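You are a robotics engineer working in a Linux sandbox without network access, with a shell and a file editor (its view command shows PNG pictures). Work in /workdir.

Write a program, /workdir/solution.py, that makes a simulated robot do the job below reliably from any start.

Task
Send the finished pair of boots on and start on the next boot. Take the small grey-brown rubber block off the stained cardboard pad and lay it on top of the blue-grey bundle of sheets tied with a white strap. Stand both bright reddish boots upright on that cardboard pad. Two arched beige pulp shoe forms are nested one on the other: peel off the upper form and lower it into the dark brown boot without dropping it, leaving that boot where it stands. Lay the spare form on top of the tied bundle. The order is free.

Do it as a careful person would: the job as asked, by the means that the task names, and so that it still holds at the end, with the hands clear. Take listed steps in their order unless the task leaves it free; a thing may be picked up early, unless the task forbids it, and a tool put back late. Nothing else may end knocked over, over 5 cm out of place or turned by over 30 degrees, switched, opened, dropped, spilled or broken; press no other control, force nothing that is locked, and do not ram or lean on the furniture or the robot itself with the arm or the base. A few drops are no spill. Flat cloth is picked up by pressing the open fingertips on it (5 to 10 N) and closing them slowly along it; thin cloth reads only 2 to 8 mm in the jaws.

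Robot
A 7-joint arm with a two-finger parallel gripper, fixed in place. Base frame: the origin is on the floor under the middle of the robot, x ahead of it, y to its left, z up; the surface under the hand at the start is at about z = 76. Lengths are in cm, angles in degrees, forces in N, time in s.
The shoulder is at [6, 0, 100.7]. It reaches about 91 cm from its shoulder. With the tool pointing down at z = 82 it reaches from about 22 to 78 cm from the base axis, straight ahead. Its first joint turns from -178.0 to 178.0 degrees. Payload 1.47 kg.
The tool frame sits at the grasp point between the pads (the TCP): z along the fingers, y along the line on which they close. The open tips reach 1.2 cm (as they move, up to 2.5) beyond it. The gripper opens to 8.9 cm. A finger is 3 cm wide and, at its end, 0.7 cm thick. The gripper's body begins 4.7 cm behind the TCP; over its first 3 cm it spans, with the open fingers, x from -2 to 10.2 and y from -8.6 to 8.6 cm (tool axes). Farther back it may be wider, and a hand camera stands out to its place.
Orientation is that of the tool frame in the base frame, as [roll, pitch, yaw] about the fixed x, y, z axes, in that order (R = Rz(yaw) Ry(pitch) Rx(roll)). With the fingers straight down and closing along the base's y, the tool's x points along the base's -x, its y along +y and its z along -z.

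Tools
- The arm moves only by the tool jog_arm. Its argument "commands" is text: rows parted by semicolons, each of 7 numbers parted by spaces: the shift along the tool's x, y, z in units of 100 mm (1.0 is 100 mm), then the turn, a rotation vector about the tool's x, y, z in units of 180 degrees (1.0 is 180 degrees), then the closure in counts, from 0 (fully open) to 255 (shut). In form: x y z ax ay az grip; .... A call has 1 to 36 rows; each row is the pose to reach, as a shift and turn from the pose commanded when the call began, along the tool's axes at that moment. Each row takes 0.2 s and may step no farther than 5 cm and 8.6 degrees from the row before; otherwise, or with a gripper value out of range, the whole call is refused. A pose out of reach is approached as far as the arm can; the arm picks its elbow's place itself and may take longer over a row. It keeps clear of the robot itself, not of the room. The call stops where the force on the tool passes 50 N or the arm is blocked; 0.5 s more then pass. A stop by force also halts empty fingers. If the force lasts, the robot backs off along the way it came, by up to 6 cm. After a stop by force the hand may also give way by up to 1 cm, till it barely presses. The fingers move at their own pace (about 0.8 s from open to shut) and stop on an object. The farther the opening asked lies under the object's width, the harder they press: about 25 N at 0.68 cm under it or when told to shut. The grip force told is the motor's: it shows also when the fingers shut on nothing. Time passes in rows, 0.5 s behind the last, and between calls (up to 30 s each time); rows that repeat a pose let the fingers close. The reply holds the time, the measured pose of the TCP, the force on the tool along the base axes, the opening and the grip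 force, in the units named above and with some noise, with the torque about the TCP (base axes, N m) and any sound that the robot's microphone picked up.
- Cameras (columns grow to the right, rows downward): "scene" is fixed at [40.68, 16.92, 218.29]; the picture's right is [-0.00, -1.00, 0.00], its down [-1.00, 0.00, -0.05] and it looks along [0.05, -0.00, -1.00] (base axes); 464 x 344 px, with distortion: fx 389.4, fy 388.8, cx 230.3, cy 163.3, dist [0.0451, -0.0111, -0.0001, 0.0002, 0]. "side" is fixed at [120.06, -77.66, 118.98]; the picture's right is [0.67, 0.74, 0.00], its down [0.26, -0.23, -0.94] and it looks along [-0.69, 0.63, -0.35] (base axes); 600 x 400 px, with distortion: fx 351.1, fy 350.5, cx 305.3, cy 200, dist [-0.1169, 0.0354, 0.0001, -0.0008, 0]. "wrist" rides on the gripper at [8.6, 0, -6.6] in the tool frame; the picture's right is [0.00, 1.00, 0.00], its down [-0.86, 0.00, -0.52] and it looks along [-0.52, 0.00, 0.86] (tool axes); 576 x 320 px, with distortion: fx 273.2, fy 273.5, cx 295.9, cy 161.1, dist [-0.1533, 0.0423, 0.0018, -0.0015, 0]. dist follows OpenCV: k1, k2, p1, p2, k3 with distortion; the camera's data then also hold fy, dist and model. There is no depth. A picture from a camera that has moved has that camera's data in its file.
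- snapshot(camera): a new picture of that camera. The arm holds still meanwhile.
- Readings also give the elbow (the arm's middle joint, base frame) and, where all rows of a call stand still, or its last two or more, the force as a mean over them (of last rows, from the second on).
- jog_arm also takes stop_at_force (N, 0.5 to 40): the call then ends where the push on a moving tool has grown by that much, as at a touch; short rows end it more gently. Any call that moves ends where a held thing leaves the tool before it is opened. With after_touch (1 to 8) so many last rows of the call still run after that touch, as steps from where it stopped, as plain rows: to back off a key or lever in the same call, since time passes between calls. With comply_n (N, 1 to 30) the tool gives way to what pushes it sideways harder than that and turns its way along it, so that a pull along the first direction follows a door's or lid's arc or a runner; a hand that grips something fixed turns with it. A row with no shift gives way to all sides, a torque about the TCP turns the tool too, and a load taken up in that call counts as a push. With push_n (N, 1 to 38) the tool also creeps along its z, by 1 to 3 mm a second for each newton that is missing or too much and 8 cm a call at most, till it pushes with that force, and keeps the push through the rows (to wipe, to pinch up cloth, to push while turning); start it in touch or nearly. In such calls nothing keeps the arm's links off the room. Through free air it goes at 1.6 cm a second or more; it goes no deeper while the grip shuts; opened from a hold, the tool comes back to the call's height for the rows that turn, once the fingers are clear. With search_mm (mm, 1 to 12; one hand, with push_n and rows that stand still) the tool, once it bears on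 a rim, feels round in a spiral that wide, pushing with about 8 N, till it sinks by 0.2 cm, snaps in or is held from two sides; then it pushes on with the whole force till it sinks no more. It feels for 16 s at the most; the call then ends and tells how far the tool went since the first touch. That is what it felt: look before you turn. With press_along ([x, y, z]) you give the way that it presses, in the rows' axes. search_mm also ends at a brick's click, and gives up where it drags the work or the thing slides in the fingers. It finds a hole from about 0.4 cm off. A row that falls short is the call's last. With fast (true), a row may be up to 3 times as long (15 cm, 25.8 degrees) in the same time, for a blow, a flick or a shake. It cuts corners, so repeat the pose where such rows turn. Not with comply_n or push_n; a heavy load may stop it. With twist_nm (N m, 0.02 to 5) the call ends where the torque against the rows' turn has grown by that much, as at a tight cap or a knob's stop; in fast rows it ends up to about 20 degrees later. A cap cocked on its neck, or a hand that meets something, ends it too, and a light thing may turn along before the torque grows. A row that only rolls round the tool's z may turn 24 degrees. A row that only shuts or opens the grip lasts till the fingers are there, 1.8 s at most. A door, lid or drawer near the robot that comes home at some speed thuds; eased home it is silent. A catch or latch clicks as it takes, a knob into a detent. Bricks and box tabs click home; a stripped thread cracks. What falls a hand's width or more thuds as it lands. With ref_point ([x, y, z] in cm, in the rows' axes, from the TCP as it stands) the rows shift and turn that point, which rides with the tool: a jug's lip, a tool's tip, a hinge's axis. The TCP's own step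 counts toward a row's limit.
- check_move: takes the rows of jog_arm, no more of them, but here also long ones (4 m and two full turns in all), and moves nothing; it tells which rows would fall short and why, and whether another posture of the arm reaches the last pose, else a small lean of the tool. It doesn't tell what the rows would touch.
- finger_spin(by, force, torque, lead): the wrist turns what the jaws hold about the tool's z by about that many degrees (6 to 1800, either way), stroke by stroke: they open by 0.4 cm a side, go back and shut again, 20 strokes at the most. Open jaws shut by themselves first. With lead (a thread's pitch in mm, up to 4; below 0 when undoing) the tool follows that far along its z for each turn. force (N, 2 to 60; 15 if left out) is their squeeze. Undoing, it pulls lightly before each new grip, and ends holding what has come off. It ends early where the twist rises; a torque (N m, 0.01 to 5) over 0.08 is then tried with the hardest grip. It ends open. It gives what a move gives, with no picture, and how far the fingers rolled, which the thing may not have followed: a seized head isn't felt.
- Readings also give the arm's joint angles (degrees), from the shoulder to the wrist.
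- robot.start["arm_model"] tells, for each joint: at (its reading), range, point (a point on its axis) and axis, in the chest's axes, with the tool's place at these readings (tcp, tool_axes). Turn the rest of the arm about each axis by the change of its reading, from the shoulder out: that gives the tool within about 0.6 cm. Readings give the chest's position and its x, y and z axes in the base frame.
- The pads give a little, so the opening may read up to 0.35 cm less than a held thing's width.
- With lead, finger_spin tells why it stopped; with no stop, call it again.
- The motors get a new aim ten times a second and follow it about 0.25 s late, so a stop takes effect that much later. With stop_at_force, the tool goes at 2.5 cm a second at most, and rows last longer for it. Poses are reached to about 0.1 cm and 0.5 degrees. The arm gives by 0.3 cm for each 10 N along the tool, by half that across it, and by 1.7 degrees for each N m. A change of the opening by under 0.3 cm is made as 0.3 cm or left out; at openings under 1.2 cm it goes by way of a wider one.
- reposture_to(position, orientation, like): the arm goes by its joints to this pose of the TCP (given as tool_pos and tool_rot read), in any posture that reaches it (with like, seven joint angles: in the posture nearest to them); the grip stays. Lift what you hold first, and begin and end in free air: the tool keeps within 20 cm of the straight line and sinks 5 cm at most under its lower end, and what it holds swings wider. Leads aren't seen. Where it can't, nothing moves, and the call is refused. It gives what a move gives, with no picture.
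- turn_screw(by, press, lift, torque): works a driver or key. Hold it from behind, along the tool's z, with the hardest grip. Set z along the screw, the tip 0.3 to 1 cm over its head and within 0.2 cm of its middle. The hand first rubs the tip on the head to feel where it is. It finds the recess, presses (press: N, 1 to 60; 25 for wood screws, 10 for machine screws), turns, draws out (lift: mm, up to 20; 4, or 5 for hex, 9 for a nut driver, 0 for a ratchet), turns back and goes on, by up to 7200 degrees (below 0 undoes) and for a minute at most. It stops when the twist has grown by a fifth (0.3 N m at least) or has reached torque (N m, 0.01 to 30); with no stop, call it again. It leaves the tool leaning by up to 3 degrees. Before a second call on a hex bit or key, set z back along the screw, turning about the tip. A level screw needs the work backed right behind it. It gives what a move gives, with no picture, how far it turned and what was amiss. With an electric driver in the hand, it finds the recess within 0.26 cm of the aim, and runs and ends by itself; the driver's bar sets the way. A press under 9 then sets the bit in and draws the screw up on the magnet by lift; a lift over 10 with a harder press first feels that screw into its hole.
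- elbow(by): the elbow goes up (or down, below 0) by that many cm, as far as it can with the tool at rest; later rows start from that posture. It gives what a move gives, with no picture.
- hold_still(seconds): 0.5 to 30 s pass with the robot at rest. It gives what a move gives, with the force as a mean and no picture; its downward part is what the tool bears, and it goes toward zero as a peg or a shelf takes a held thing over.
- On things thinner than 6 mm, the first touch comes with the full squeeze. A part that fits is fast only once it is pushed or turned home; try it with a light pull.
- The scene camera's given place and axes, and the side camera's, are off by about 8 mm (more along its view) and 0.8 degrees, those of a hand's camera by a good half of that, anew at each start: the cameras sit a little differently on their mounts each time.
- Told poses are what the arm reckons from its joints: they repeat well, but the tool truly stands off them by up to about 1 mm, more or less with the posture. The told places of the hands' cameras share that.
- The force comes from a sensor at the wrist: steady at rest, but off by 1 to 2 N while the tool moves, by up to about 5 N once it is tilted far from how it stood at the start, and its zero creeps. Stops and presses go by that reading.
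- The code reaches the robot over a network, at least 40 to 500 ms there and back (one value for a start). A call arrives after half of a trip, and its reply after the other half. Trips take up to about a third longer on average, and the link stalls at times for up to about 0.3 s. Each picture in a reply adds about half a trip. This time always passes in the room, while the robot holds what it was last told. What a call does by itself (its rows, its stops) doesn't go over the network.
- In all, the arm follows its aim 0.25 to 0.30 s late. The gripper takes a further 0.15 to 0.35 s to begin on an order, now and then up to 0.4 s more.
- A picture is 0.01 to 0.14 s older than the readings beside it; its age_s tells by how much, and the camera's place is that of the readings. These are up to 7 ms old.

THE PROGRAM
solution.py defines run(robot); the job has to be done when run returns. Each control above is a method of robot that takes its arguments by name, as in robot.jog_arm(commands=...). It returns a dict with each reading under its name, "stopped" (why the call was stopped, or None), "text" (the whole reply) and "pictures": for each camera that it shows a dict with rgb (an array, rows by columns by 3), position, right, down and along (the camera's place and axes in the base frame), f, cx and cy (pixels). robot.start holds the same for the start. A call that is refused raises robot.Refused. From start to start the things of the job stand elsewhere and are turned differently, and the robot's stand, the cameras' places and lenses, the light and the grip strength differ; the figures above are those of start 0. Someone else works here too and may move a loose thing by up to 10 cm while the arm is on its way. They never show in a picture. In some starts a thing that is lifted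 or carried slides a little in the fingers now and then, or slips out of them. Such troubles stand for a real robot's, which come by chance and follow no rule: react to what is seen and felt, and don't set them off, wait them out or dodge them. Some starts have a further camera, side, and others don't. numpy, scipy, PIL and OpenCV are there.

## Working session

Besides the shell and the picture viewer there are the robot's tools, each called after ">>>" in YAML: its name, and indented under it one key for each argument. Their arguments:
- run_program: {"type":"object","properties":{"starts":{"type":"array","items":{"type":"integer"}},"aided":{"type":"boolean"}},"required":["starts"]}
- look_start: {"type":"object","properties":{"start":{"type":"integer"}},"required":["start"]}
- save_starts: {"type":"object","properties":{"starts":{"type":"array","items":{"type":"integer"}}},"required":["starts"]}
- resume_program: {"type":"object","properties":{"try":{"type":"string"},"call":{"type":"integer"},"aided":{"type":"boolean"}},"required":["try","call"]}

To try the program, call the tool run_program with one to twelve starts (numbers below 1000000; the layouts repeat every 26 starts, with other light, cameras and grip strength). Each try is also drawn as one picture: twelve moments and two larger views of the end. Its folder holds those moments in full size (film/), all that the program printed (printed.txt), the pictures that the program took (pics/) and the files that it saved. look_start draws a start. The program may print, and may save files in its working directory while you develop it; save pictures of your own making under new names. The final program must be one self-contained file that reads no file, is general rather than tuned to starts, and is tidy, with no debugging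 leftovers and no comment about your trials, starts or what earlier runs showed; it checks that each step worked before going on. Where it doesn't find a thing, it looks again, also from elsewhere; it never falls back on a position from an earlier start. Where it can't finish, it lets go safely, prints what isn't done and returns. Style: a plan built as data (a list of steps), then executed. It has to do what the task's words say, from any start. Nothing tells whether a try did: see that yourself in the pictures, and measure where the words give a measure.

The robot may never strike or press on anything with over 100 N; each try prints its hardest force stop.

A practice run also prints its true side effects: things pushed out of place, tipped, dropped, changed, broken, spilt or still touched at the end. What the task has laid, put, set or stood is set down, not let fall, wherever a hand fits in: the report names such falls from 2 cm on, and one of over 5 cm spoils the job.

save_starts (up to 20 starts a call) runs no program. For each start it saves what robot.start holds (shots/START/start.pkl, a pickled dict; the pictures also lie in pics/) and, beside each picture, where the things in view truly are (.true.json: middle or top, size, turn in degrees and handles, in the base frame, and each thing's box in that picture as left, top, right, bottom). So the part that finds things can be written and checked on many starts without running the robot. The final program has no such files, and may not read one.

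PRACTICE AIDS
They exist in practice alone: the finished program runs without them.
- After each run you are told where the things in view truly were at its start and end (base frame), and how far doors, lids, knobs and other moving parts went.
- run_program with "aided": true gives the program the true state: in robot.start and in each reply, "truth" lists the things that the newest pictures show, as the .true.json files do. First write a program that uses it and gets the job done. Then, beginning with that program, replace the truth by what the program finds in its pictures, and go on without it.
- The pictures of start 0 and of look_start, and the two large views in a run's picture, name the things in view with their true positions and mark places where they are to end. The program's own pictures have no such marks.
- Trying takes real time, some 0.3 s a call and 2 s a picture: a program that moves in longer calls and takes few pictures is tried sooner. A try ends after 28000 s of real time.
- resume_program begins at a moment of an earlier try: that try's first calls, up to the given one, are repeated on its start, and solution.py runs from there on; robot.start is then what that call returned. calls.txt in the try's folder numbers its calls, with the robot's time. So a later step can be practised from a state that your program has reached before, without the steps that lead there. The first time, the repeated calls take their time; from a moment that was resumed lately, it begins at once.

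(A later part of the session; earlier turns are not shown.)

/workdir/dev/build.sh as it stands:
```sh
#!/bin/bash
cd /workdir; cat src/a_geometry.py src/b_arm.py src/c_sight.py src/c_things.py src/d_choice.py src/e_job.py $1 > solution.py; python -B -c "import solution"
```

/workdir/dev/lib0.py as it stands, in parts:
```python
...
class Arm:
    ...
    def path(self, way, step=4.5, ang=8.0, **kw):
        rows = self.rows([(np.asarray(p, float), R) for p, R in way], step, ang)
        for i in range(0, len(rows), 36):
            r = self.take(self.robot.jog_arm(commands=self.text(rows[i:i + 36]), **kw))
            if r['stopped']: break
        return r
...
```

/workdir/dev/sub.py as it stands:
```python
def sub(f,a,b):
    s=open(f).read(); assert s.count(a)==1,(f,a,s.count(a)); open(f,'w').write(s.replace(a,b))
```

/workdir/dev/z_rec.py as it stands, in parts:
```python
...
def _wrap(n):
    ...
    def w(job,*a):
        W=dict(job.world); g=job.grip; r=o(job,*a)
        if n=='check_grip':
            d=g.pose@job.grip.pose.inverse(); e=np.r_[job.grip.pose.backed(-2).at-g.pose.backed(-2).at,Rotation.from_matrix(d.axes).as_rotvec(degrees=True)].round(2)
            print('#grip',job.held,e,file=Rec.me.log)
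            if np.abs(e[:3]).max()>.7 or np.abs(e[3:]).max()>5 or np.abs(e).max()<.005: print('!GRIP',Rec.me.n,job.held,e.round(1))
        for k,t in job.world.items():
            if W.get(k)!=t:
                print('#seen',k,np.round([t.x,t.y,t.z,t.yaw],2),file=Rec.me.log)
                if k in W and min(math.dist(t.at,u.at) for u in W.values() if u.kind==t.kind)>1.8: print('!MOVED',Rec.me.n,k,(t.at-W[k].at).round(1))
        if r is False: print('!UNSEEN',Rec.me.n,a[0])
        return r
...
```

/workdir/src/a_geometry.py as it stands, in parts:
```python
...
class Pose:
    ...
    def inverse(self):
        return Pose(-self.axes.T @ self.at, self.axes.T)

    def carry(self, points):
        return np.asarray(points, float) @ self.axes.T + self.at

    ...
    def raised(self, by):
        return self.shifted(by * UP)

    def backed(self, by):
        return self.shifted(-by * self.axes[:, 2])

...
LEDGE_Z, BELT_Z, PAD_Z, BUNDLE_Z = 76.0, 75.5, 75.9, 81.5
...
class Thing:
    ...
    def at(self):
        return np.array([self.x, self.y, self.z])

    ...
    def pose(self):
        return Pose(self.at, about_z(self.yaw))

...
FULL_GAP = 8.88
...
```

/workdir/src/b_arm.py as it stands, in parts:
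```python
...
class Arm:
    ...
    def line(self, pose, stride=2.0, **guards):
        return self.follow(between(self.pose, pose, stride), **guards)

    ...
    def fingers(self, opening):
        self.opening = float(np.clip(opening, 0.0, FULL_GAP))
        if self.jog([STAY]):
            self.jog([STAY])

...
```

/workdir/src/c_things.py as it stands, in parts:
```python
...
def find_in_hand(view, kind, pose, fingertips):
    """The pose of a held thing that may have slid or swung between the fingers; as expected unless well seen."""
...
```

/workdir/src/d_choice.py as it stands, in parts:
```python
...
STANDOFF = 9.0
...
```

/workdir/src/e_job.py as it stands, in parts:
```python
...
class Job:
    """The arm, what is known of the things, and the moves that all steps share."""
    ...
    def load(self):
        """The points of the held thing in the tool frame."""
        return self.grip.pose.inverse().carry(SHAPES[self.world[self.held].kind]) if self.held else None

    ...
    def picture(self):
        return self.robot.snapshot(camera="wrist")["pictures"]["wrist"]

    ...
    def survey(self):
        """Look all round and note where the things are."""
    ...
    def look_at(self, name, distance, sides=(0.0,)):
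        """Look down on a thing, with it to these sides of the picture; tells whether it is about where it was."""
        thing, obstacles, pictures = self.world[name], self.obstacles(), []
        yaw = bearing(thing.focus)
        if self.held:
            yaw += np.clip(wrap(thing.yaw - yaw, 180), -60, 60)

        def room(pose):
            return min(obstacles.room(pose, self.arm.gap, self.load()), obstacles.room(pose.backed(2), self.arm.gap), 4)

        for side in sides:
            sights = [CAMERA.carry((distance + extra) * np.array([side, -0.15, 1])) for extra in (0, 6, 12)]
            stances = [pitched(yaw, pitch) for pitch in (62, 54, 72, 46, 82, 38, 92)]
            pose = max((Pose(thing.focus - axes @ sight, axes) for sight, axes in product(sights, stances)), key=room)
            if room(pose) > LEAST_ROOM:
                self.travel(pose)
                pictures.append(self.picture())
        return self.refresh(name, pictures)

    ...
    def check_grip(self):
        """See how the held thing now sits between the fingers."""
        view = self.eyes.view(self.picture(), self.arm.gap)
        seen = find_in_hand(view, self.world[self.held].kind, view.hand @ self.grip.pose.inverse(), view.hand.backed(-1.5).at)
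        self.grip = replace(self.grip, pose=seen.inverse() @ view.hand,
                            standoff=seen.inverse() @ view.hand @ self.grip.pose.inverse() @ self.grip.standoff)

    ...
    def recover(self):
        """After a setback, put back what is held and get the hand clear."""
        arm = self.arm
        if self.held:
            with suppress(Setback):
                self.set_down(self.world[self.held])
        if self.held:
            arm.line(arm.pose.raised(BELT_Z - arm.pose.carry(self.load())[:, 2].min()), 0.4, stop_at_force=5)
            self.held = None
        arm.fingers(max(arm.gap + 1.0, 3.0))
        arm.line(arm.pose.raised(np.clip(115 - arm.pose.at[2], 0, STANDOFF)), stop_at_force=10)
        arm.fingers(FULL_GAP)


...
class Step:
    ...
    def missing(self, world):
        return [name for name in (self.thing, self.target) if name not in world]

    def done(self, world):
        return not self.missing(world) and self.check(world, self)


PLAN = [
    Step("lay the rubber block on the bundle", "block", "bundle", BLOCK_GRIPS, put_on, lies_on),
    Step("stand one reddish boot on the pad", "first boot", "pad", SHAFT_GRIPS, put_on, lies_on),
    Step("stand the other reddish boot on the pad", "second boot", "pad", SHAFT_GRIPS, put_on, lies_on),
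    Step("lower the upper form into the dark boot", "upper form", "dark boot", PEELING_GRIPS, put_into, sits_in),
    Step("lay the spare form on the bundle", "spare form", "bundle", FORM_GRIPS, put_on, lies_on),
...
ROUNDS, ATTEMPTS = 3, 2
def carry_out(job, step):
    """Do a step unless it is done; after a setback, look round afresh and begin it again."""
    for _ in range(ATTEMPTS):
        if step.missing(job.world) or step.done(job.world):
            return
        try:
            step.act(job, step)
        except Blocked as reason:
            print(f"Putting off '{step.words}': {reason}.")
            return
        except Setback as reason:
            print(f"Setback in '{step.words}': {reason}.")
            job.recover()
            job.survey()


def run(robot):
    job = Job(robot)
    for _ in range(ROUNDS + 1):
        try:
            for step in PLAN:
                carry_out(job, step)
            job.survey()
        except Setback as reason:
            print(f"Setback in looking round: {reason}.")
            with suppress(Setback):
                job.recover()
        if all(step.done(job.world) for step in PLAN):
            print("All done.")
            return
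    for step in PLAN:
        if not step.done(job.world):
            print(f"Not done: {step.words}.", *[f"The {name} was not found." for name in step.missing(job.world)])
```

```bash
cd /workdir; python - <<'E'
import sys; sys.path[:0]=['dev']
from sub import sub
f='src/e_job.py'
s=open(f).read()
s=s[:s.index('def run(robot):')]+'''def look_round(job):
    for _ in range(ATTEMPTS):
        try:
            return job.survey()
        except Setback as reason:
            print(f"Setback in looking round: {reason}.")
            job.recover()


def run(robot):
    job = Job(robot)
    look_round(job)
    for _ in range(ROUNDS):
        for step in PLAN:
            carry_out(job, step)
        look_round(job)
        if all(step.done(job.world) for step in PLAN):
            print("All done.")
            return
    for step in PLAN:
        if not step.done(job.world):
            print(f"Not done: {step.words}.", *[f"The {name} was not found." for name in step.missing(job.world)])
'''
open(f,'w').write(s)
sub(f,'''            job.recover()
            job.survey()
''','''            job.recover()
            look_round(job)
''')
sub(f,'''        if self.held:
            arm.line(arm.pose.raised(BELT_Z - arm.pose.carry(self.load())[:, 2].min()), 0.4, stop_at_force=5)
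            self.held = None
        arm.fingers(max(arm.gap + 1.0, 3.0))
        arm.line(arm.pose.raised(np.clip(115 - arm.pose.at[2], 0, STANDOFF)), stop_at_force=10)
        arm.fingers(FULL_GAP)
''','''        with suppress(Setback):
            if self.held:
                arm.line(arm.pose.raised(BELT_Z - arm.pose.carry(self.load())[:, 2].min()), 0.4, stop_at_force=5)
            arm.fingers(max(arm.gap + 1.0, 3.0))
            arm.line(arm.pose.raised(np.clip(115 - arm.pose.at[2], 0, STANDOFF)), stop_at_force=10)
            arm.fingers(FULL_GAP)
        self.held = None
''')
E
dev/build.sh dev/z_rec.py
```

```text
(no output)
```

>>> run_program:
  starts: [21,23,24,25]
  aided: true

```text
start 21: the program ran to its end; ended at 354 s after 176 calls; force stops 0; side effects: none; picture: runs/044_start21/film.png
truly, at the start (base frame, cm): crepe rubber block middle [48.2, -67.4, 77.0], turned -169.0 degrees; tied sheet bundle top [74.7, 23.5, 81.5], turned 49.0 degrees; reddish right boot middle [15.6, -38.7, 85.8], turned -68.0 degrees; stained cardboard pad middle [37.2, -74.5, 75.7], turned -169.0 degrees; reddish left boot middle [23.8, -33.5, 85.9], turned -61.0 degrees; pulp shoe form middle [3.3, -47.2, 81.3], turned -35.0 degrees; dark right boot middle [34.6, -18.9, 85.8], turned -35.0 degrees; pulp shoe form middle [3.3, -47.2, 80.9], turned -35.0 degrees
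truly, at the end (base frame, cm): crepe rubber block middle [83.2, 30.7, 82.6], turned -41.0 degrees; tied sheet bundle top [74.7, 23.5, 81.5], turned 49.0 degrees; reddish right boot middle [30.5, -76.2, 85.7], turned -36.0 degrees; stained cardboard pad middle [37.2, -74.5, 75.7], turned -169.0 degrees; reddish left boot middle [42.1, -67.9, 85.7], turned -11.0 degrees; pulp shoe form middle [33.1, -17.9, 86.7], turned -34.0 degrees; dark right boot middle [34.6, -18.9, 85.8], turned -35.0 degrees; pulp shoe form middle [70.7, 19.8, 86.4], turned -176.0 degrees
truly, parts that move: ledge stop button slides from 0 (shut) to 4 (open) mm: -0 at the start, -0 to -0 on the way, -0 at the end
!GRIP 34 block [ 0.   0.   0.4 19.  -0.2  0. ]
All done.

start 23: the program ran to its end; ended at 338 s after 193 calls; force stops 0; side effects: none; picture: runs/044_start23/film.png
truly, at the start (base frame, cm): crepe rubber block middle [53.0, -68.3, 77.0], turned 68.0 degrees; tied sheet bundle top [77.6, 21.3, 81.5], turned 76.0 degrees; reddish right boot middle [22.6, -31.6, 85.8], turned -68.0 degrees; stained cardboard pad middle [52.9, -55.3, 75.7], turned 68.0 degrees; reddish left boot middle [30.8, -26.4, 85.9], turned -61.0 degrees; pulp shoe form middle [10.4, -40.2, 81.3], turned -35.0 degrees; dark right boot middle [41.7, -11.9, 85.8], turned -35.0 degrees; pulp shoe form middle [10.3, -40.1, 80.9], turned -35.0 degrees
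truly, at the end (base frame, cm): crepe rubber block middle [81.5, 28.6, 82.6], turned 121.0 degrees; tied sheet bundle top [77.6, 21.3, 81.5], turned 76.0 degrees; reddish right boot middle [47.3, -61.8, 85.7], turned -86.0 degrees; stained cardboard pad middle [52.9, -55.3, 75.7], turned 68.0 degrees; reddish left boot middle [56.5, -45.5, 85.7], turned -69.0 degrees; pulp shoe form middle [40.0, -10.8, 86.9], turned -34.0 degrees; dark right boot middle [41.7, -11.9, 85.8], turned -35.0 degrees; pulp shoe form middle [74.7, 11.6, 86.4], turned 1.0 degrees
truly, parts that move: ledge stop button slides from 0 (shut) to 4 (open) mm: -0 at the start, -0 to -0 on the way, -0 at the end
!GRIP 32 block [  0.    0.    0.6 -13.9  -0.2  -0.2]
!UNSEEN 97 spare form
!GRIP 134 upper form [ 0. -0. -0. -0.  0. -0.]
All done.

start 24: the program ran to its end; ended at 303 s after 165 calls; force stops 0; side effects: none; picture: runs/044_start24/film.png
truly, at the start (base frame, cm): crepe rubber block middle [55.6, -59.5, 77.0], turned -127.0 degrees; tied sheet bundle top [68.6, 8.9, 81.5], turned 26.0 degrees; reddish right boot middle [22.7, -45.8, 85.8], turned -68.0 degrees; stained cardboard pad middle [52.3, -72.1, 75.7], turned -127.0 degrees; reddish left boot middle [30.9, -40.6, 85.9], turned -61.0 degrees; pulp shoe form middle [10.4, -54.3, 81.3], turned -35.0 degrees; dark right boot middle [41.7, -26.0, 85.8], turned -35.0 degrees; pulp shoe form middle [10.3, -54.3, 80.9], turned -35.0 degrees
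truly, at the end (base frame, cm): crepe rubber block middle [79.3, 12.4, 82.6], turned -79.0 degrees; tied sheet bundle top [68.6, 8.9, 81.5], turned 26.0 degrees; reddish right boot middle [48.9, -75.9, 85.7], turned -92.0 degrees; stained cardboard pad middle [52.3, -72.1, 75.7], turned -127.0 degrees; reddish left boot middle [60.3, -62.7, 85.7], turned -72.0 degrees; pulp shoe form middle [40.1, -25.0, 86.7], turned -34.0 degrees; dark right boot middle [41.7, -26.0, 85.8], turned -35.0 degrees; pulp shoe form middle [63.7, 6.9, 86.4], turned -108.0 degrees
!GRIP 30 block [ 0.  -0.3  0.6 11.7 -0.2  0.2]
!GRIP 144 spare form [ 0.  0. -0. -0. -0. -0.]
All done.

start 25: the program ran to its end; ended at 331 s after 166 calls; force stops 0; side effects: none; picture: runs/044_start25/film.png
truly, at the start (base frame, cm): crepe rubber block middle [80.5, -11.2, 77.0], turned -100.0 degrees; tied sheet bundle top [36.6, 54.0, 81.5], turned 119.0 degrees; reddish right boot middle [38.4, -26.3, 85.8], turned -23.0 degrees; stained cardboard pad middle [83.3, -23.9, 75.7], turned -100.0 degrees; reddish left boot middle [40.5, -16.9, 85.9], turned -16.0 degrees; pulp shoe form middle [35.7, -41.1, 81.3], turned 10.0 degrees; dark right boot middle [34.5, 7.4, 85.8], turned -61.0 degrees; pulp shoe form middle [35.7, -41.1, 80.9], turned 10.0 degrees
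truly, at the end (base frame, cm): crepe rubber block middle [31.1, 60.8, 82.6], turned -31.0 degrees; tied sheet bundle top [36.6, 54.0, 81.5], turned 119.0 degrees; reddish right boot middle [81.7, -34.1, 85.7], turned -65.0 degrees; stained cardboard pad middle [83.3, -23.9, 75.7], turned -100.0 degrees; reddish left boot middle [85.9, -11.3, 85.7], turned 29.0 degrees; pulp shoe form middle [33.5, 9.1, 86.8], turned -61.0 degrees; dark right boot middle [34.5, 7.4, 85.8], turned -61.0 degrees; pulp shoe form middle [40.5, 47.5, 86.4], turned 60.0 degrees
truly, parts that move: ledge stop button slides from 0 (shut) to 4 (open) mm: -0 at the start, -0 to -0 on the way, -0 at the end
!GRIP 30 block [-0.  -0.2  0.7 11.5 -0.2  0.2]
All done.
```

```bash
cd /workdir; for s in 21 23 24 25; do echo == $s; grep -B3 -A4 '#grip block' runs/044_start$s/log.txt | cut -c1-230; done; echo; awk '/^8[0-9] |^9[0-9] |^1[0-4][0-9] /{p=1} /^150 /{p=0} p' runs/044_start23/log.txt | sed -e 's/stained car[^|]*|//; s/reddish [^|]*|//g; s/crepe[^|]*|//; s/ q \[[^]]*\]//' | uniq | cut -c1-200 | awk '/^      /{ if($0==l) next; l=$0} {print}'
```

```text
== 21
       crepe rubbe [82.9, 30.3, 85.4] y-41 t0 | reddish rig [15.6, -38.7, 85.8] y-68 t0 | stained car [37.2, -74.5, 75.7] y-169 t0 | reddish lef [23.8, -33.5, 85.9] y-61 t0 | pulp shoe f [3.3, -47.2, 81.3] y-35 t3 | dark right  [3
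34 picture<check_grip<set_down<put_on shot 6
       crepe rubbe [82.9, 30.3, 85.5] y-41 t0 | reddish rig [15.6, -38.7, 85.8] y-68 t0 | stained car [37.2, -74.5, 75.7] y-169 t0 | reddish lef [23.8, -33.5, 85.9] y-61 t0 | pulp shoe f [3.3, -47.2, 81.3] y-35 t3 | dark right  [3
#grip block [ 0.    0.03  0.38 18.97 -0.24  0.  ]
35 set_down<put_on t 82.2 [81.98, 29.2, 84.63] F [-0.1, 0.2, 1.2] T [-0.01, 0.06, -0.06] gap 7.25 27.4 q [-2, 63, 36, 70, 51, 9, -94] stopped in row 10: the force on the tool changed by as much as was asked; the commanded pose now
       crepe rubbe [82.9, 30.4, 83.4] y-41 t19 | reddish rig [15.6, -38.7, 85.8] y-68 t0 | stained car [37.2, -74.5, 75.7] y-169 t0 | reddish lef [23.8, -33.5, 85.9] y-61 t0 | pulp shoe f [3.3, -47.2, 81.3] y-35 t3 | dark right  [
36 fingers<let_go<set_down<put_on t 84.7 [81.92, 29.35, 84.62] F [-0.3, 0.1, 0.5] T [-0.04, 0.03, -0.04] gap 8.87 0.1 q [-2, 63, 37, 70, 51, 9, -95] 
       crepe rubbe [83.2, 30.7, 82.6] y-41 t0 | reddish rig [15.6, -38.7, 85.8] y-68 t0 | stained car [37.2, -74.5, 75.7] y-169 t0 | reddish lef [23.8, -33.5, 85.9] y-61 t0 | pulp shoe f [3.3, -47.2, 81.3] y-35 t3 | dark right  [3
== 23
       crepe rubbe [81.2, 28.6, 85.3] y121 t0 | reddish rig [22.6, -31.6, 85.8] y-68 t0 | stained car [52.9, -55.3, 75.7] y68 t0 | reddish lef [30.8, -26.4, 85.9] y-61 t0 | pulp shoe f [10.4, -40.2, 81.3] y-35 t3 | dark right  [41
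32 picture<check_grip<set_down<put_on shot 6
       crepe rubbe [81.2, 28.6, 85.3] y121 t0 | reddish rig [22.6, -31.6, 85.8] y-68 t0 | stained car [52.9, -55.3, 75.7] y68 t0 | reddish lef [30.8, -26.4, 85.9] y-61 t0 | pulp shoe f [10.4, -40.2, 81.3] y-35 t3 | dark right  [41
#grip block [ 1.000e-02  2.000e-02  5.500e-01 -1.391e+01 -1.600e-01 -1.900e-01]
33 set_down<put_on t 69.7 [80.16, 27.82, 84.61] F [0.3, -0.8, 0.3] T [0.12, -0.03, 0.11] gap 7.24 25.1 q [4, 56, 27, 84, 24, -10, -48] stopped in row 13: the force on the tool changed by as much as was asked; the commanded pose no
       crepe rubbe [81.3, 28.5, 83.2] y121 t13 | reddish rig [22.6, -31.6, 85.8] y-68 t0 | stained car [52.9, -55.3, 75.7] y68 t0 | reddish lef [30.8, -26.4, 85.9] y-61 t0 | pulp shoe f [10.4, -40.2, 81.3] y-35 t3 | dark right  [4
34 fingers<let_go<set_down<put_on t 71.7 [80.15, 27.94, 84.59] F [0.5, -0.9, -0.4] T [0.11, -0.04, 0.13] gap 8.84 0.0 q [4, 56, 27, 84, 24, -10, -48] 
       crepe rubbe [81.5, 28.6, 82.6] y121 t0 | reddish rig [22.6, -31.6, 85.8] y-68 t0 | stained car [52.9, -55.3, 75.7] y68 t0 | reddish lef [30.8, -26.4, 85.9] y-61 t0 | pulp shoe f [10.4, -40.2, 81.3] y-35 t3 | dark right  [41
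== 24
       crepe rubbe [78.9, 12.2, 85.5] y-78 t0 | reddish rig [22.7, -45.8, 85.8] y-68 t0 | stained car [52.3, -72.1, 75.7] y-127 t0 | reddish lef [30.9, -40.6, 85.9] y-61 t0 | pulp shoe f [10.4, -54.3, 81.3] y-35 t3 | dark right  [
30 picture<check_grip<set_down<put_on shot 6
       crepe rubbe [78.9, 12.2, 85.5] y-78 t0 | reddish rig [22.7, -45.8, 85.8] y-68 t0 | stained car [52.3, -72.1, 75.7] y-127 t0 | reddish lef [30.9, -40.6, 85.9] y-61 t0 | pulp shoe f [10.4, -54.3, 81.3] y-35 t3 | dark right  [
#grip block [ 1.000e-02 -3.400e-01  6.000e-01  1.172e+01 -2.400e-01  2.200e-01]
31 set_down<put_on t 67.5 [78.47, 12.34, 84.37] F [0.2, 0.8, 0.5] T [-0.06, 0.0, -0.06] gap 7.28 23.1 q [6, 44, 4, 85, -4, 25, 0] stopped in row 14: the force on the tool changed by as much as was asked; the commanded pose now lie
       crepe rubbe [79.1, 12.4, 83.1] y-78 t12 | reddish rig [22.7, -45.8, 85.8] y-68 t0 | stained car [52.3, -72.1, 75.7] y-127 t0 | reddish lef [30.9, -40.6, 85.9] y-61 t0 | pulp shoe f [10.4, -54.3, 81.3] y-35 t3 | dark right  
32 fingers<let_go<set_down<put_on t 69.8 [78.45, 12.41, 84.28] F [-0.4, 0.6, 0.0] T [-0.08, -0.05, -0.04] gap 8.87 0.0 q [6, 44, 4, 85, -4, 25, 0] 
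       crepe rubbe [79.3, 12.4, 82.6] y-79 t0 | reddish rig [22.7, -45.8, 85.8] y-68 t0 | stained car [52.3, -72.1, 75.7] y-127 t0 | reddish lef [30.9, -40.6, 85.9] y-61 t0 | pulp shoe f [10.4, -54.3, 81.3] y-35 t3 | dark right  [
== 25
       crepe rubbe [30.9, 60.4, 85.4] y-30 t0 | reddish rig [38.4, -26.3, 85.8] y-23 t0 | stained car [83.3, -23.9, 75.7] y-100 t0 | reddish lef [40.5, -16.9, 85.9] y-16 t0 | pulp shoe f [35.7, -41.1, 81.3] y10 t3 | dark right  [3
30 picture<check_grip<set_down<put_on shot 6
       crepe rubbe [30.9, 60.4, 85.4] y-30 t0 | reddish rig [38.4, -26.3, 85.8] y-23 t0 | stained car [83.3, -23.9, 75.7] y-100 t0 | reddish lef [40.5, -16.9, 85.9] y-16 t0 | pulp shoe f [35.7, -41.1, 81.3] y10 t3 | dark right  [3
#grip block [-1.000e-02 -2.500e-01  6.700e-01  1.151e+01 -1.700e-01  1.600e-01]
31 set_down<put_on t 69.7 [30.74, 60.07, 84.29] F [-0.4, -0.2, 1.3] T [-0.02, -0.02, -0.02] gap 7.24 27.9 q [69, 30, -1, 105, -7, 24, 15] stopped in row 13: the force on the tool changed by as much as was asked; the commanded pose
       crepe rubbe [31.0, 60.6, 83.1] y-31 t12 | reddish rig [38.4, -26.3, 85.8] y-23 t0 | stained car [83.3, -23.9, 75.7] y-100 t0 | reddish lef [40.5, -16.9, 85.9] y-16 t0 | pulp shoe f [35.7, -41.1, 81.3] y10 t3 | dark right  [
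32 fingers<let_go<set_down<put_on t 71.1 [30.74, 60.07, 84.29] F [-0.3, -0.1, 0.7] T [-0.02, -0.04, -0.01] gap 8.84 0.1 q [69, 30, -1, 105, -7, 24, 15] 
       crepe rubbe [31.1, 60.8, 82.6] y-31 t0 | reddish rig [38.4, -26.3, 85.8] y-23 t0 | stained car [83.3, -23.9, 75.7] y-100 t0 | reddish lef [40.5, -16.9, 85.9] y-16 t0 | pulp shoe f [35.7, -41.1, 81.3] y10 t3 | dark right  [3

80 square_up<cruise<travel<pick<peel_off<put_into t 156.8 [4.54, -36.47, 94.03] F [0.2, 0.0, -0.8] T [-0.01, -0.01, -0.01] gap 8.87 0.1 
           pulp shoe f [10.4, -40.2, 81.3] y-35 t3 | dark right  [41.7, -11.9, 85.8] y-35 t0 | pulp shoe f [10.3, -40.1, 80.9] y-35 t3
81 picture<refresh<pick<peel_off<put_into shot 17
#seen upper form [ 10.29 -40.28  76.4  -34.99]
82 fingers<pick<peel_off<put_into t 158.4 [4.53, -36.47, 94.04] F [0.2, 0.0, -0.9] T [-0.02, -0.02, -0.02] gap 7.4 0.1 
83 line<pick<peel_off<put_into t 159.5 [4.54, -36.27, 90.9] F [0.5, 0.0, -0.8] T [-0.03, 0.01, -0.01] gap 7.4 0.1 
84 line<pick<peel_off<put_into t 162.5 [4.58, -36.27, 85.06] F [0.6, 0.3, -0.7] T [-0.04, 0.04, -0.04] gap 7.4 0.0 
85 fingers<pinch_lightly<pick<peel_off<put_into t 163.8 [4.58, -36.27, 85.05] F [0.3, 0.2, -0.7] T [-0.04, 0.0, -0.02] gap 5.89 0.0 
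86 fingers<close_gently<pinch_lightly<pick<peel_off t 165.2 [4.58, -36.27, 85.05] F [0.5, 0.3, -0.8] T [-0.05, 0.02, -0.03] gap 5.6 0.1 
87 fingers<close_gently<pinch_lightly<pick<peel_off t 166.6 [4.58, -36.27, 85.06] F [0.5, 0.3, -0.7] T [-0.04, 0.01, -0.03] gap 5.36 1.5 
           pulp shoe f [10.4, -40.2, 81.3] y-34 t4 | dark right  [41.7, -11.9, 85.8] y-35 t0 | pulp shoe f [10.3, -40.2, 80.9] y-34 t3
88 fingers<close_gently<pinch_lightly<pick<peel_off t 167.9 [4.58, -36.26, 85.07] F [0.3, 0.4, -0.3] T [-0.04, 0.02, -0.03] gap 5.33 14.0 
89 fingers<pinch_lightly<pick<peel_off<put_into t 169.5 [4.58, -36.27, 85.07] F [0.6, 0.5, -0.6] T [-0.06, 0.04, -0.04] gap 5.63 0.1 
           pulp shoe f [10.4, -40.2, 81.3] y-34 t3 | dark right  [41.7, -11.9, 85.8] y-35 t0 | pulp shoe f [10.3, -40.2, 80.9] y-34 t3
90 fingers<pinch_lightly<pick<peel_off<put_into t 170.8 [4.57, -36.27, 85.08] F [0.6, 0.2, -0.8] T [-0.03, 0.02, -0.03] gap 5.36 10.1 
91 line<pick<peel_off<put_into t 172.5 [4.6, -36.29, 88.01] F [0.2, 0.3, -1.0] T [-0.06, -0.02, -0.02] gap 5.36 10.2 
           pulp shoe f [10.5, -40.2, 84.2] y-34 t3 | dark right  [41.7, -11.9, 85.8] y-35 t0 | pulp shoe f [10.4, -40.1, 83.7] y-34 t3
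92 fingers<close_gently<has_hold<expect_free<pick t 173.5 [4.6, -36.29, 88.0] F [0.1, 0.4, -1.0] T [-0.07, -0.02, -0.03] gap 5.33 20.5 
93 line<peel_off<put_into t 176.6 [4.61, -36.29, 96.01] F [0.2, 0.1, -0.7] T [-0.01, 0.01, -0.01] gap 5.33 17.1 
           pulp shoe f [10.5, -40.2, 92.2] y-34 t3 | dark right  [41.7, -11.9, 85.8] y-35 t0 | pulp shoe f [10.4, -40.1, 91.7] y-34 t3
94 picture<check_grip<peel_off<put_into shot 18
#grip upper form [ 0.09 -0.02  0.22 -0.31 -1.23  1.14]
95 cruise<travel<look_at<peel_off t 179.0 [-6.21, -50.11, 98.38] F [0.4, 0.5, -1.2] T [-0.07, 0.01, -0.03] gap 5.33 16.9 
           pulp shoe f [-0.4, -54.1, 94.5] y-35 t3 | dark right  [41.7, -11.9, 85.8] y-35 t0 | pulp shoe f [-0.5, -54.1, 94.0] y-35 t3
96 square_up<cruise<travel<look_at<peel_off<put_into t 180.0 [-6.17, -50.2, 98.37] F [0.6, 0.4, -0.9] T [-0.06, 0.06, -0.05] gap 5.33 17.2 
           pulp shoe f [-0.4, -54.2, 94.5] y-35 t3 | dark right  [41.7, -11.9, 85.8] y-35 t0 | pulp shoe f [-0.5, -54.1, 94.0] y-35 t3
97 picture<look_at<peel_off<put_into shot 19
98 cruise<travel<set_down<peel_off t 185.7 [4.72, -36.34, 88.28] F [0.5, 0.2, -0.6] T [-0.02, 0.06, -0.01] gap 5.27 16.3 
           pulp shoe f [10.5, -40.3, 84.3] y-35 t2 | dark right  [41.7, -11.9, 85.8] y-35 t0 | pulp shoe f [10.4, -40.2, 83.8] y-35 t2
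99 picture<check_grip<set_down<peel_off<put_into shot 20
           pulp shoe f [10.5, -40.2, 84.3] y-35 t2 | dark right  [41.7, -11.9, 85.8] y-35 t0 | pulp shoe f [10.4, -40.1, 83.8] y-35 t2
#grip upper form [ 0.07 -0.    0.12 -0.07 -0.48 -0.04]
100 set_down<peel_off<put_into t 190.1 [4.74, -36.41, 85.12] F [0.5, 0.3, -0.3] T [-0.05, 0.05, -0.03] gap 5.27 16.3 stopped in row 16: the force on the tool changed by as much as was asked; the comma
           pulp shoe f [10.5, -40.4, 81.4] y-35 t4 | dark right  [41.7, -11.9, 85.8] y-35 t0 | pulp shoe f [10.4, -40.3, 80.9] y-35 t4
101 fingers<let_go<set_down<peel_off<put_into t 191.3 [4.73, -36.41, 85.12] F [0.4, 0.2, -0.5] T [-0.03, 0.02, -0.02] gap 7.36 0.1 
           pulp shoe f [10.6, -40.4, 81.3] y-35 t3 | dark right  [41.7, -11.9, 85.8] y-35 t0 | pulp shoe f [10.4, -40.3, 80.9] y-35 t3
102 line<let_go<set_down<peel_off t 193.6 [4.96, -36.59, 94.13] F [0.4, 0.3, -0.8] T [-0.07, 0.0, -0.02] gap 7.36 0.1 
103 fingers<let_go<set_down<peel_off<put_into t 194.9 [4.96, -36.6, 94.15] F [0.4, 0.2, -0.8] T [-0.05, 0.01, -0.02] gap 8.87 0.0 
104 cruise<travel<look_at<peel_off t 197.5 [10.18, -39.84, 96.11] F [-0.1, 0.0, -0.4] T [-0.03, -0.01, 0.0] gap 8.87 0.0 
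105 square_up<cruise<travel<look_at<peel_off<put_into t 198.9 [10.28, -39.84, 96.06] F [0.1, 0.1, 0.0] T [-0.03, 0.0, 0.0] gap 8.87 0.1 
106 picture<look_at<peel_off<put_into shot 21
#seen upper form [ 10.45 -40.63  76.4  -34.37]
107 cruise<travel<pick<peel_off t 202.0 [5.13, -37.06, 93.76] F [0.2, 0.1, -0.3] T [0.0, 0.0, -0.01] gap 8.87 0.1 
108 square_up<cruise<travel<pick<peel_off<put_into t 203.3 [5.14, -37.07, 93.8] F [0.4, 0.3, -0.5] T [-0.06, 0.03, -0.03] gap 8.87 0.0 
109 picture<refresh<pick<peel_off<put_into shot 22
#seen upper form [ 10.43 -40.53  76.4  -35.03]
110 fingers<pick<peel_off<put_into t 204.9 [5.15, -37.07, 93.75] F [0.2, 0.2, -0.5] T [-0.03, 0.0, -0.01] gap 7.36 0.0 
111 line<pick<peel_off<put_into t 206.0 [5.25, -36.8, 90.7] F [0.4, 0.1, -0.3] T [-0.01, 0.03, -0.01] gap 7.36 0.1 
112 line<pick<peel_off<put_into t 209.0 [5.19, -36.86, 84.79] F [0.6, 0.2, -0.2] T [-0.02, 0.05, -0.02] gap 7.36 0.0 
113 fingers<pinch_lightly<pick<peel_off<put_into t 210.3 [5.2, -36.85, 84.79] F [0.5, 0.2, -0.2] T [-0.01, 0.05, -0.02] gap 5.89 0.0 
114 fingers<close_gently<pinch_lightly<pick<peel_off t 211.7 [5.2, -36.85, 84.79] F [0.5, 0.1, -0.1] T [0.0, 0.04, -0.01] gap 5.56 0.1 
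           pulp shoe f [10.6, -40.5, 81.2] y-34 t3 | dark right  [41.7, -11.9, 85.8] y-35 t0 | pulp shoe f [10.4, -40.4, 80.9] y-34 t3
115 fingers<close_gently<pinch_lightly<pick<peel_off t 213.1 [5.19, -36.87, 84.8] F [0.2, 0.4, -0.7] T [-0.06, 0.0, -0.03] gap 5.53 9.1 
           pulp shoe f [10.6, -40.5, 81.2] y-34 t4 | dark right  [41.7, -11.9, 85.8] y-35 t0 | pulp shoe f [10.4, -40.4, 80.9] y-34 t3
116 fingers<pinch_lightly<pick<peel_off<put_into t 214.6 [5.19, -36.86, 84.79] F [0.3, 0.3, -0.6] T [-0.05, 0.0, -0.02] gap 5.83 0.0 
117 fingers<pinch_lightly<pick<peel_off<put_into t 215.8 [5.19, -36.87, 84.8] F [0.4, 0.3, -0.6] T [-0.06, 0.01, -0.02] gap 5.53 7.9 
118 line<pick<peel_off<put_into t 217.7 [5.14, -36.88, 87.85] F [0.5, 0.1, -0.3] T [0.0, 0.06, -0.02] gap 5.53 7.3 
           pulp shoe f [10.5, -40.5, 84.3] y-34 t4 | dark right  [41.7, -11.9, 85.8] y-35 t0 | pulp shoe f [10.4, -40.4, 80.9] y-34 t3
119 fingers<close_gently<has_hold<expect_free<pick t 219.5 [5.16, -36.87, 87.81] F [0.3, 0.3, -0.4] T [-0.02, 0.04, -0.02] gap 5.53 17.8 
           pulp shoe f [10.6, -40.4, 84.3] y-34 t4 | dark right  [41.7, -11.9, 85.8] y-35 t0 | pulp shoe f [10.4, -40.4, 80.9] y-34 t3
120 line<peel_off<put_into t 221.8 [5.17, -36.94, 95.84] F [0.4, 0.4, -0.5] T [-0.05, 0.04, -0.03] gap 5.53 16.4 
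           pulp shoe f [10.6, -40.5, 92.3] y-34 t4 | dark right  [41.7, -11.9, 85.8] y-35 t0 | pulp shoe f [10.4, -40.4, 80.9] y-34 t3
121 picture<check_grip<peel_off<put_into shot 23
#grip upper form [-0.08 -0.02  0.07  0.02 -1.7   1.26]
122 cruise<travel<look_at<peel_off t 224.0 [-6.23, -50.14, 98.23] F [0.3, 0.1, -0.5] T [0.0, 0.03, 0.0] gap 5.53 16.7 
           pulp shoe f [-0.9, -53.8, 94.7] y-35 t4 | dark right  [41.7, -11.9, 85.8] y-35 t0 | pulp shoe f [10.4, -40.4, 80.9] y-34 t3
123 square_up<cruise<travel<look_at<peel_off<put_into t 225.0 [-6.16, -50.12, 98.36] F [0.5, 0.2, -0.6] T [-0.02, 0.05, -0.02] gap 5.53 16.9 
           pulp shoe f [-0.8, -53.8, 94.8] y-35 t4 | dark right  [41.7, -11.9, 85.8] y-35 t0 | pulp shoe f [10.4, -40.4, 80.9] y-34 t3
124 picture<look_at<peel_off<put_into shot 24
#seen spare form [ 10.17 -40.43  76.   -33.56]
125 cruise<travel<look_at<put_into t 228.4 [25.36, -32.15, 106.55] F [0.1, -0.2, -0.4] T [0.05, -0.01, 0.03] gap 5.53 17.3 
           pulp shoe f [29.4, -34.6, 100.9] y-32 t18 | dark right  [41.7, -11.9, 85.8] y-35 t0 | pulp shoe f [10.4, -40.4, 80.9] y-34 t3
126 square_up<cruise<travel<look_at<put_into t 229.8 [25.49, -32.22, 106.45] F [-0.1, 0.1, 0.0] T [-0.02, 0.0, 0.01] gap 5.53 16.8 
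           pulp shoe f [29.5, -34.7, 100.8] y-33 t17 | dark right  [41.7, -11.9, 85.8] y-35 t0 | pulp shoe f [10.4, -40.4, 80.9] y-34 t3
127 cruise<travel<look_at<put_into t 231.4 [30.23, -20.51, 109.79] F [0.0, -0.2, -0.5] T [0.05, 0.01, 0.01] gap 5.53 16.6 
           pulp shoe f [33.5, -22.5, 103.5] y-32 t26 | dark right  [41.7, -11.9, 85.8] y-35 t0 | pulp shoe f [10.4, -40.4, 80.9] y-34 t3
128 picture<look_at<put_into shot 25
129 cruise<travel<look_at<put_into t 235.0 [37.41, 6.37, 108.54] F [0.5, -0.1, -0.6] T [0.02, 0.04, 0.0] gap 5.53 17.1 
           pulp shoe f [42.9, 2.9, 105.0] y-32 t4 | dark right  [41.7, -11.9, 85.8] y-35 t0 | pulp shoe f [10.4, -40.4, 80.9] y-34 t3
130 square_up<cruise<travel<look_at<put_into t 236.6 [37.5, 6.3, 108.45] F [0.3, 0.2, -0.5] T [-0.02, 0.03, -0.01] gap 5.53 17.2 
           pulp shoe f [43.0, 2.9, 104.9] y-32 t4 | dark right  [41.7, -11.9, 85.8] y-35 t0 | pulp shoe f [10.4, -40.4, 80.9] y-34 t3
131 picture<look_at<put_into shot 26
#seen dark boot [ 41.67 -11.94  76.   -33.34]
132 cruise<travel<put_into t 239.0 [39.3, -10.42, 114.04] F [0.1, -0.5, 0.0] T [0.05, 0.01, 0.01] gap 5.53 16.6 
           pulp shoe f [41.5, -11.9, 107.1] y-34 t37 | dark right  [41.7, -11.9, 85.8] y-35 t0 | pulp shoe f [10.4, -40.4, 80.9] y-34 t3
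133 square_up<cruise<travel<put_into t 240.8 [39.44, -10.45, 113.98] F [-0.1, -0.1, -0.1] T [0.01, -0.03, 0.02] gap 5.53 17.3 
           pulp shoe f [41.6, -11.9, 107.1] y-34 t37 | dark right  [41.7, -11.9, 85.8] y-35 t0 | pulp shoe f [10.4, -40.4, 80.9] y-34 t3
134 picture<check_grip<put_into shot 27
#grip upper form [ 0. -0. -0. -0.  0. -0.]
135 feel_along<put_into t 242.6 [39.41, -10.52, 113.99] F [-0.3, -0.1, 0.2] T [0.01, -0.06, 0.02] gap 5.53 16.5 
136 feel_along<put_into t 244.8 [40.24, -10.97, 112.11] F [-0.4, -0.4, 0.4] T [-0.01, -0.1, -0.03] gap 5.53 16.7 
           pulp shoe f [38.8, -10.1, 104.9] y-34 t71 | dark right  [41.7, -11.9, 85.8] y-35 t0 | pulp shoe f [10.4, -40.4, 80.9] y-34 t3
137 line<feel_along<put_into t 247.3 [40.51, -11.18, 108.1] F [-0.3, -0.2, 0.7] T [-0.08, -0.14, 0.01] gap 5.53 16.1 
           pulp shoe f [39.1, -10.3, 100.9] y-35 t71 | dark right  [41.7, -11.9, 85.8] y-35 t0 | pulp shoe f [10.4, -40.4, 80.9] y-34 t3
138 line<feel_along<put_into t 250.2 [41.23, -11.62, 103.1] F [0.3, -0.5, 0.8] T [-0.04, -0.08, 0.01] gap 5.53 16.8 
           pulp shoe f [39.8, -10.7, 95.9] y-34 t71 | dark right  [41.7, -11.9, 85.8] y-35 t0 | pulp shoe f [10.4, -40.4, 80.9] y-34 t3
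139 line<feel_along<put_into t 252.2 [41.49, -11.78, 100.07] F [0.0, -0.6, 1.0] T [-0.05, -0.13, -0.01] gap 5.53 16.6 
           pulp shoe f [40.0, -10.9, 92.9] y-33 t71 | dark right  [41.7, -11.9, 85.8] y-35 t0 | pulp shoe f [10.4, -40.4, 80.9] y-34 t3
140 line<feel_along<put_into t 253.7 [41.34, -11.79, 98.2] F [-0.3, -0.4, 0.7] T [-0.06, -0.12, -0.02] gap 5.53 16.8 
           pulp shoe f [40.3, -11.1, 90.9] y-33 t67 | dark right  [41.7, -11.9, 85.8] y-35 t0 | pulp shoe f [10.4, -40.4, 80.9] y-34 t3
141 line<feel_along<put_into t 254.8 [41.12, -11.53, 97.35] F [0.4, -0.3, 0.5] T [-0.02, -0.02, 0.03] gap 5.53 16.4 
           pulp shoe f [40.5, -11.2, 90.0] y-35 t63 | dark right  [41.7, -11.9, 85.8] y-35 t0 | pulp shoe f [10.4, -40.4, 80.9] y-34 t3
142 line<feel_along<put_into t 256.1 [40.61, -11.29, 96.43] F [-0.2, -0.4, 1.0] T [-0.04, -0.11, -0.01] gap 5.53 17.0 
           pulp shoe f [40.5, -11.2, 89.0] y-33 t58 | dark right  [41.7, -11.9, 85.8] y-35 t0 | pulp shoe f [10.4, -40.4, 80.9] y-34 t3
143 line<feel_along<put_into t 257.1 [40.38, -11.02, 95.64] F [-0.4, -0.1, 0.4] T [-0.04, -0.1, 0.02] gap 5.53 16.9 
           pulp shoe f [40.8, -11.3, 88.2] y-34 t54 | dark right  [41.7, -11.9, 85.8] y-35 t0 | pulp shoe f [10.4, -40.4, 80.9] y-34 t3
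144 line<feel_along<put_into t 258.2 [39.91, -10.83, 95.61] F [1.8, -0.7, 2.2] T [0.01, -0.17, -0.06] gap 5.53 17.3 
           pulp shoe f [40.8, -11.4, 88.3] y-34 t49 | dark right  [41.7, -11.9, 85.8] y-35 t0 | pulp shoe f [10.4, -40.4, 80.9] y-34 t3
145 line<feel_along<put_into t 259.1 [39.99, -10.84, 95.58] F [-0.2, -0.2, 0.6] T [-0.01, -0.07, 0.0] gap 5.53 17.1 
           pulp shoe f [40.8, -11.4, 88.2] y-34 t49 | dark right  [41.7, -11.9, 85.8] y-35 t0 | pulp shoe f [10.4, -40.4, 80.9] y-34 t3
146 line<feel_along<put_into t 260.1 [39.55, -10.4, 95.78] F [-0.3, 0.0, -0.3] T [0.0, 0.0, 0.03] gap 5.53 16.5 
           pulp shoe f [41.1, -11.5, 88.6] y-34 t43 | dark right  [41.7, -11.9, 85.8] y-35 t0 | pulp shoe f [10.4, -40.4, 80.9] y-34 t3
147 picture<put_into shot 28
148 fingers<let_go<put_into t 261.6 [39.64, -10.43, 95.82] F [-0.1, -0.3, 0.0] T [0.03, -0.02, 0.0] gap 7.4 0.1 
           pulp shoe f [40.0, -10.8, 86.9] y-34 t43 | dark right  [41.7, -11.9, 85.8] y-35 t0 | pulp shoe f [10.4, -40.4, 80.9] y-34 t3
149 line<let_go<put_into t 263.9 [41.79, -11.79, 104.38] F [-0.1, -0.2, -0.1] T [0.03, -0.02, 0.01] gap 7.4 0.1 
```

```bash
cd /workdir; python - <<'E'
import sys; sys.path[:0]=['dev']
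from sub import sub
f='src/e_job.py'
sub(f,'''        """See how the held thing now sits between the fingers."""
        view = self.eyes.view(self.picture(), self.arm.gap)
        seen = find_in_hand(view, self.world[self.held].kind, view.hand @ self.grip.pose.inverse(), view.hand.backed(-1.5).at)
''','''        """See how a held boot or form now sits between the fingers; they hide too much of the block."""
        kind = self.world[self.held].kind
        if kind == "block":
            return
        view = self.eyes.view(self.picture(), self.arm.gap)
        seen = find_in_hand(view, kind, view.hand @ self.grip.pose.inverse(), view.hand.backed(-1.5).at)
''')
sub('dev/z_rec.py',"if n=='check_grip':","if n=='check_grip' and job.held!='block':")
E
dev/build.sh dev/z_rec.py
```

```text
(no output)
```

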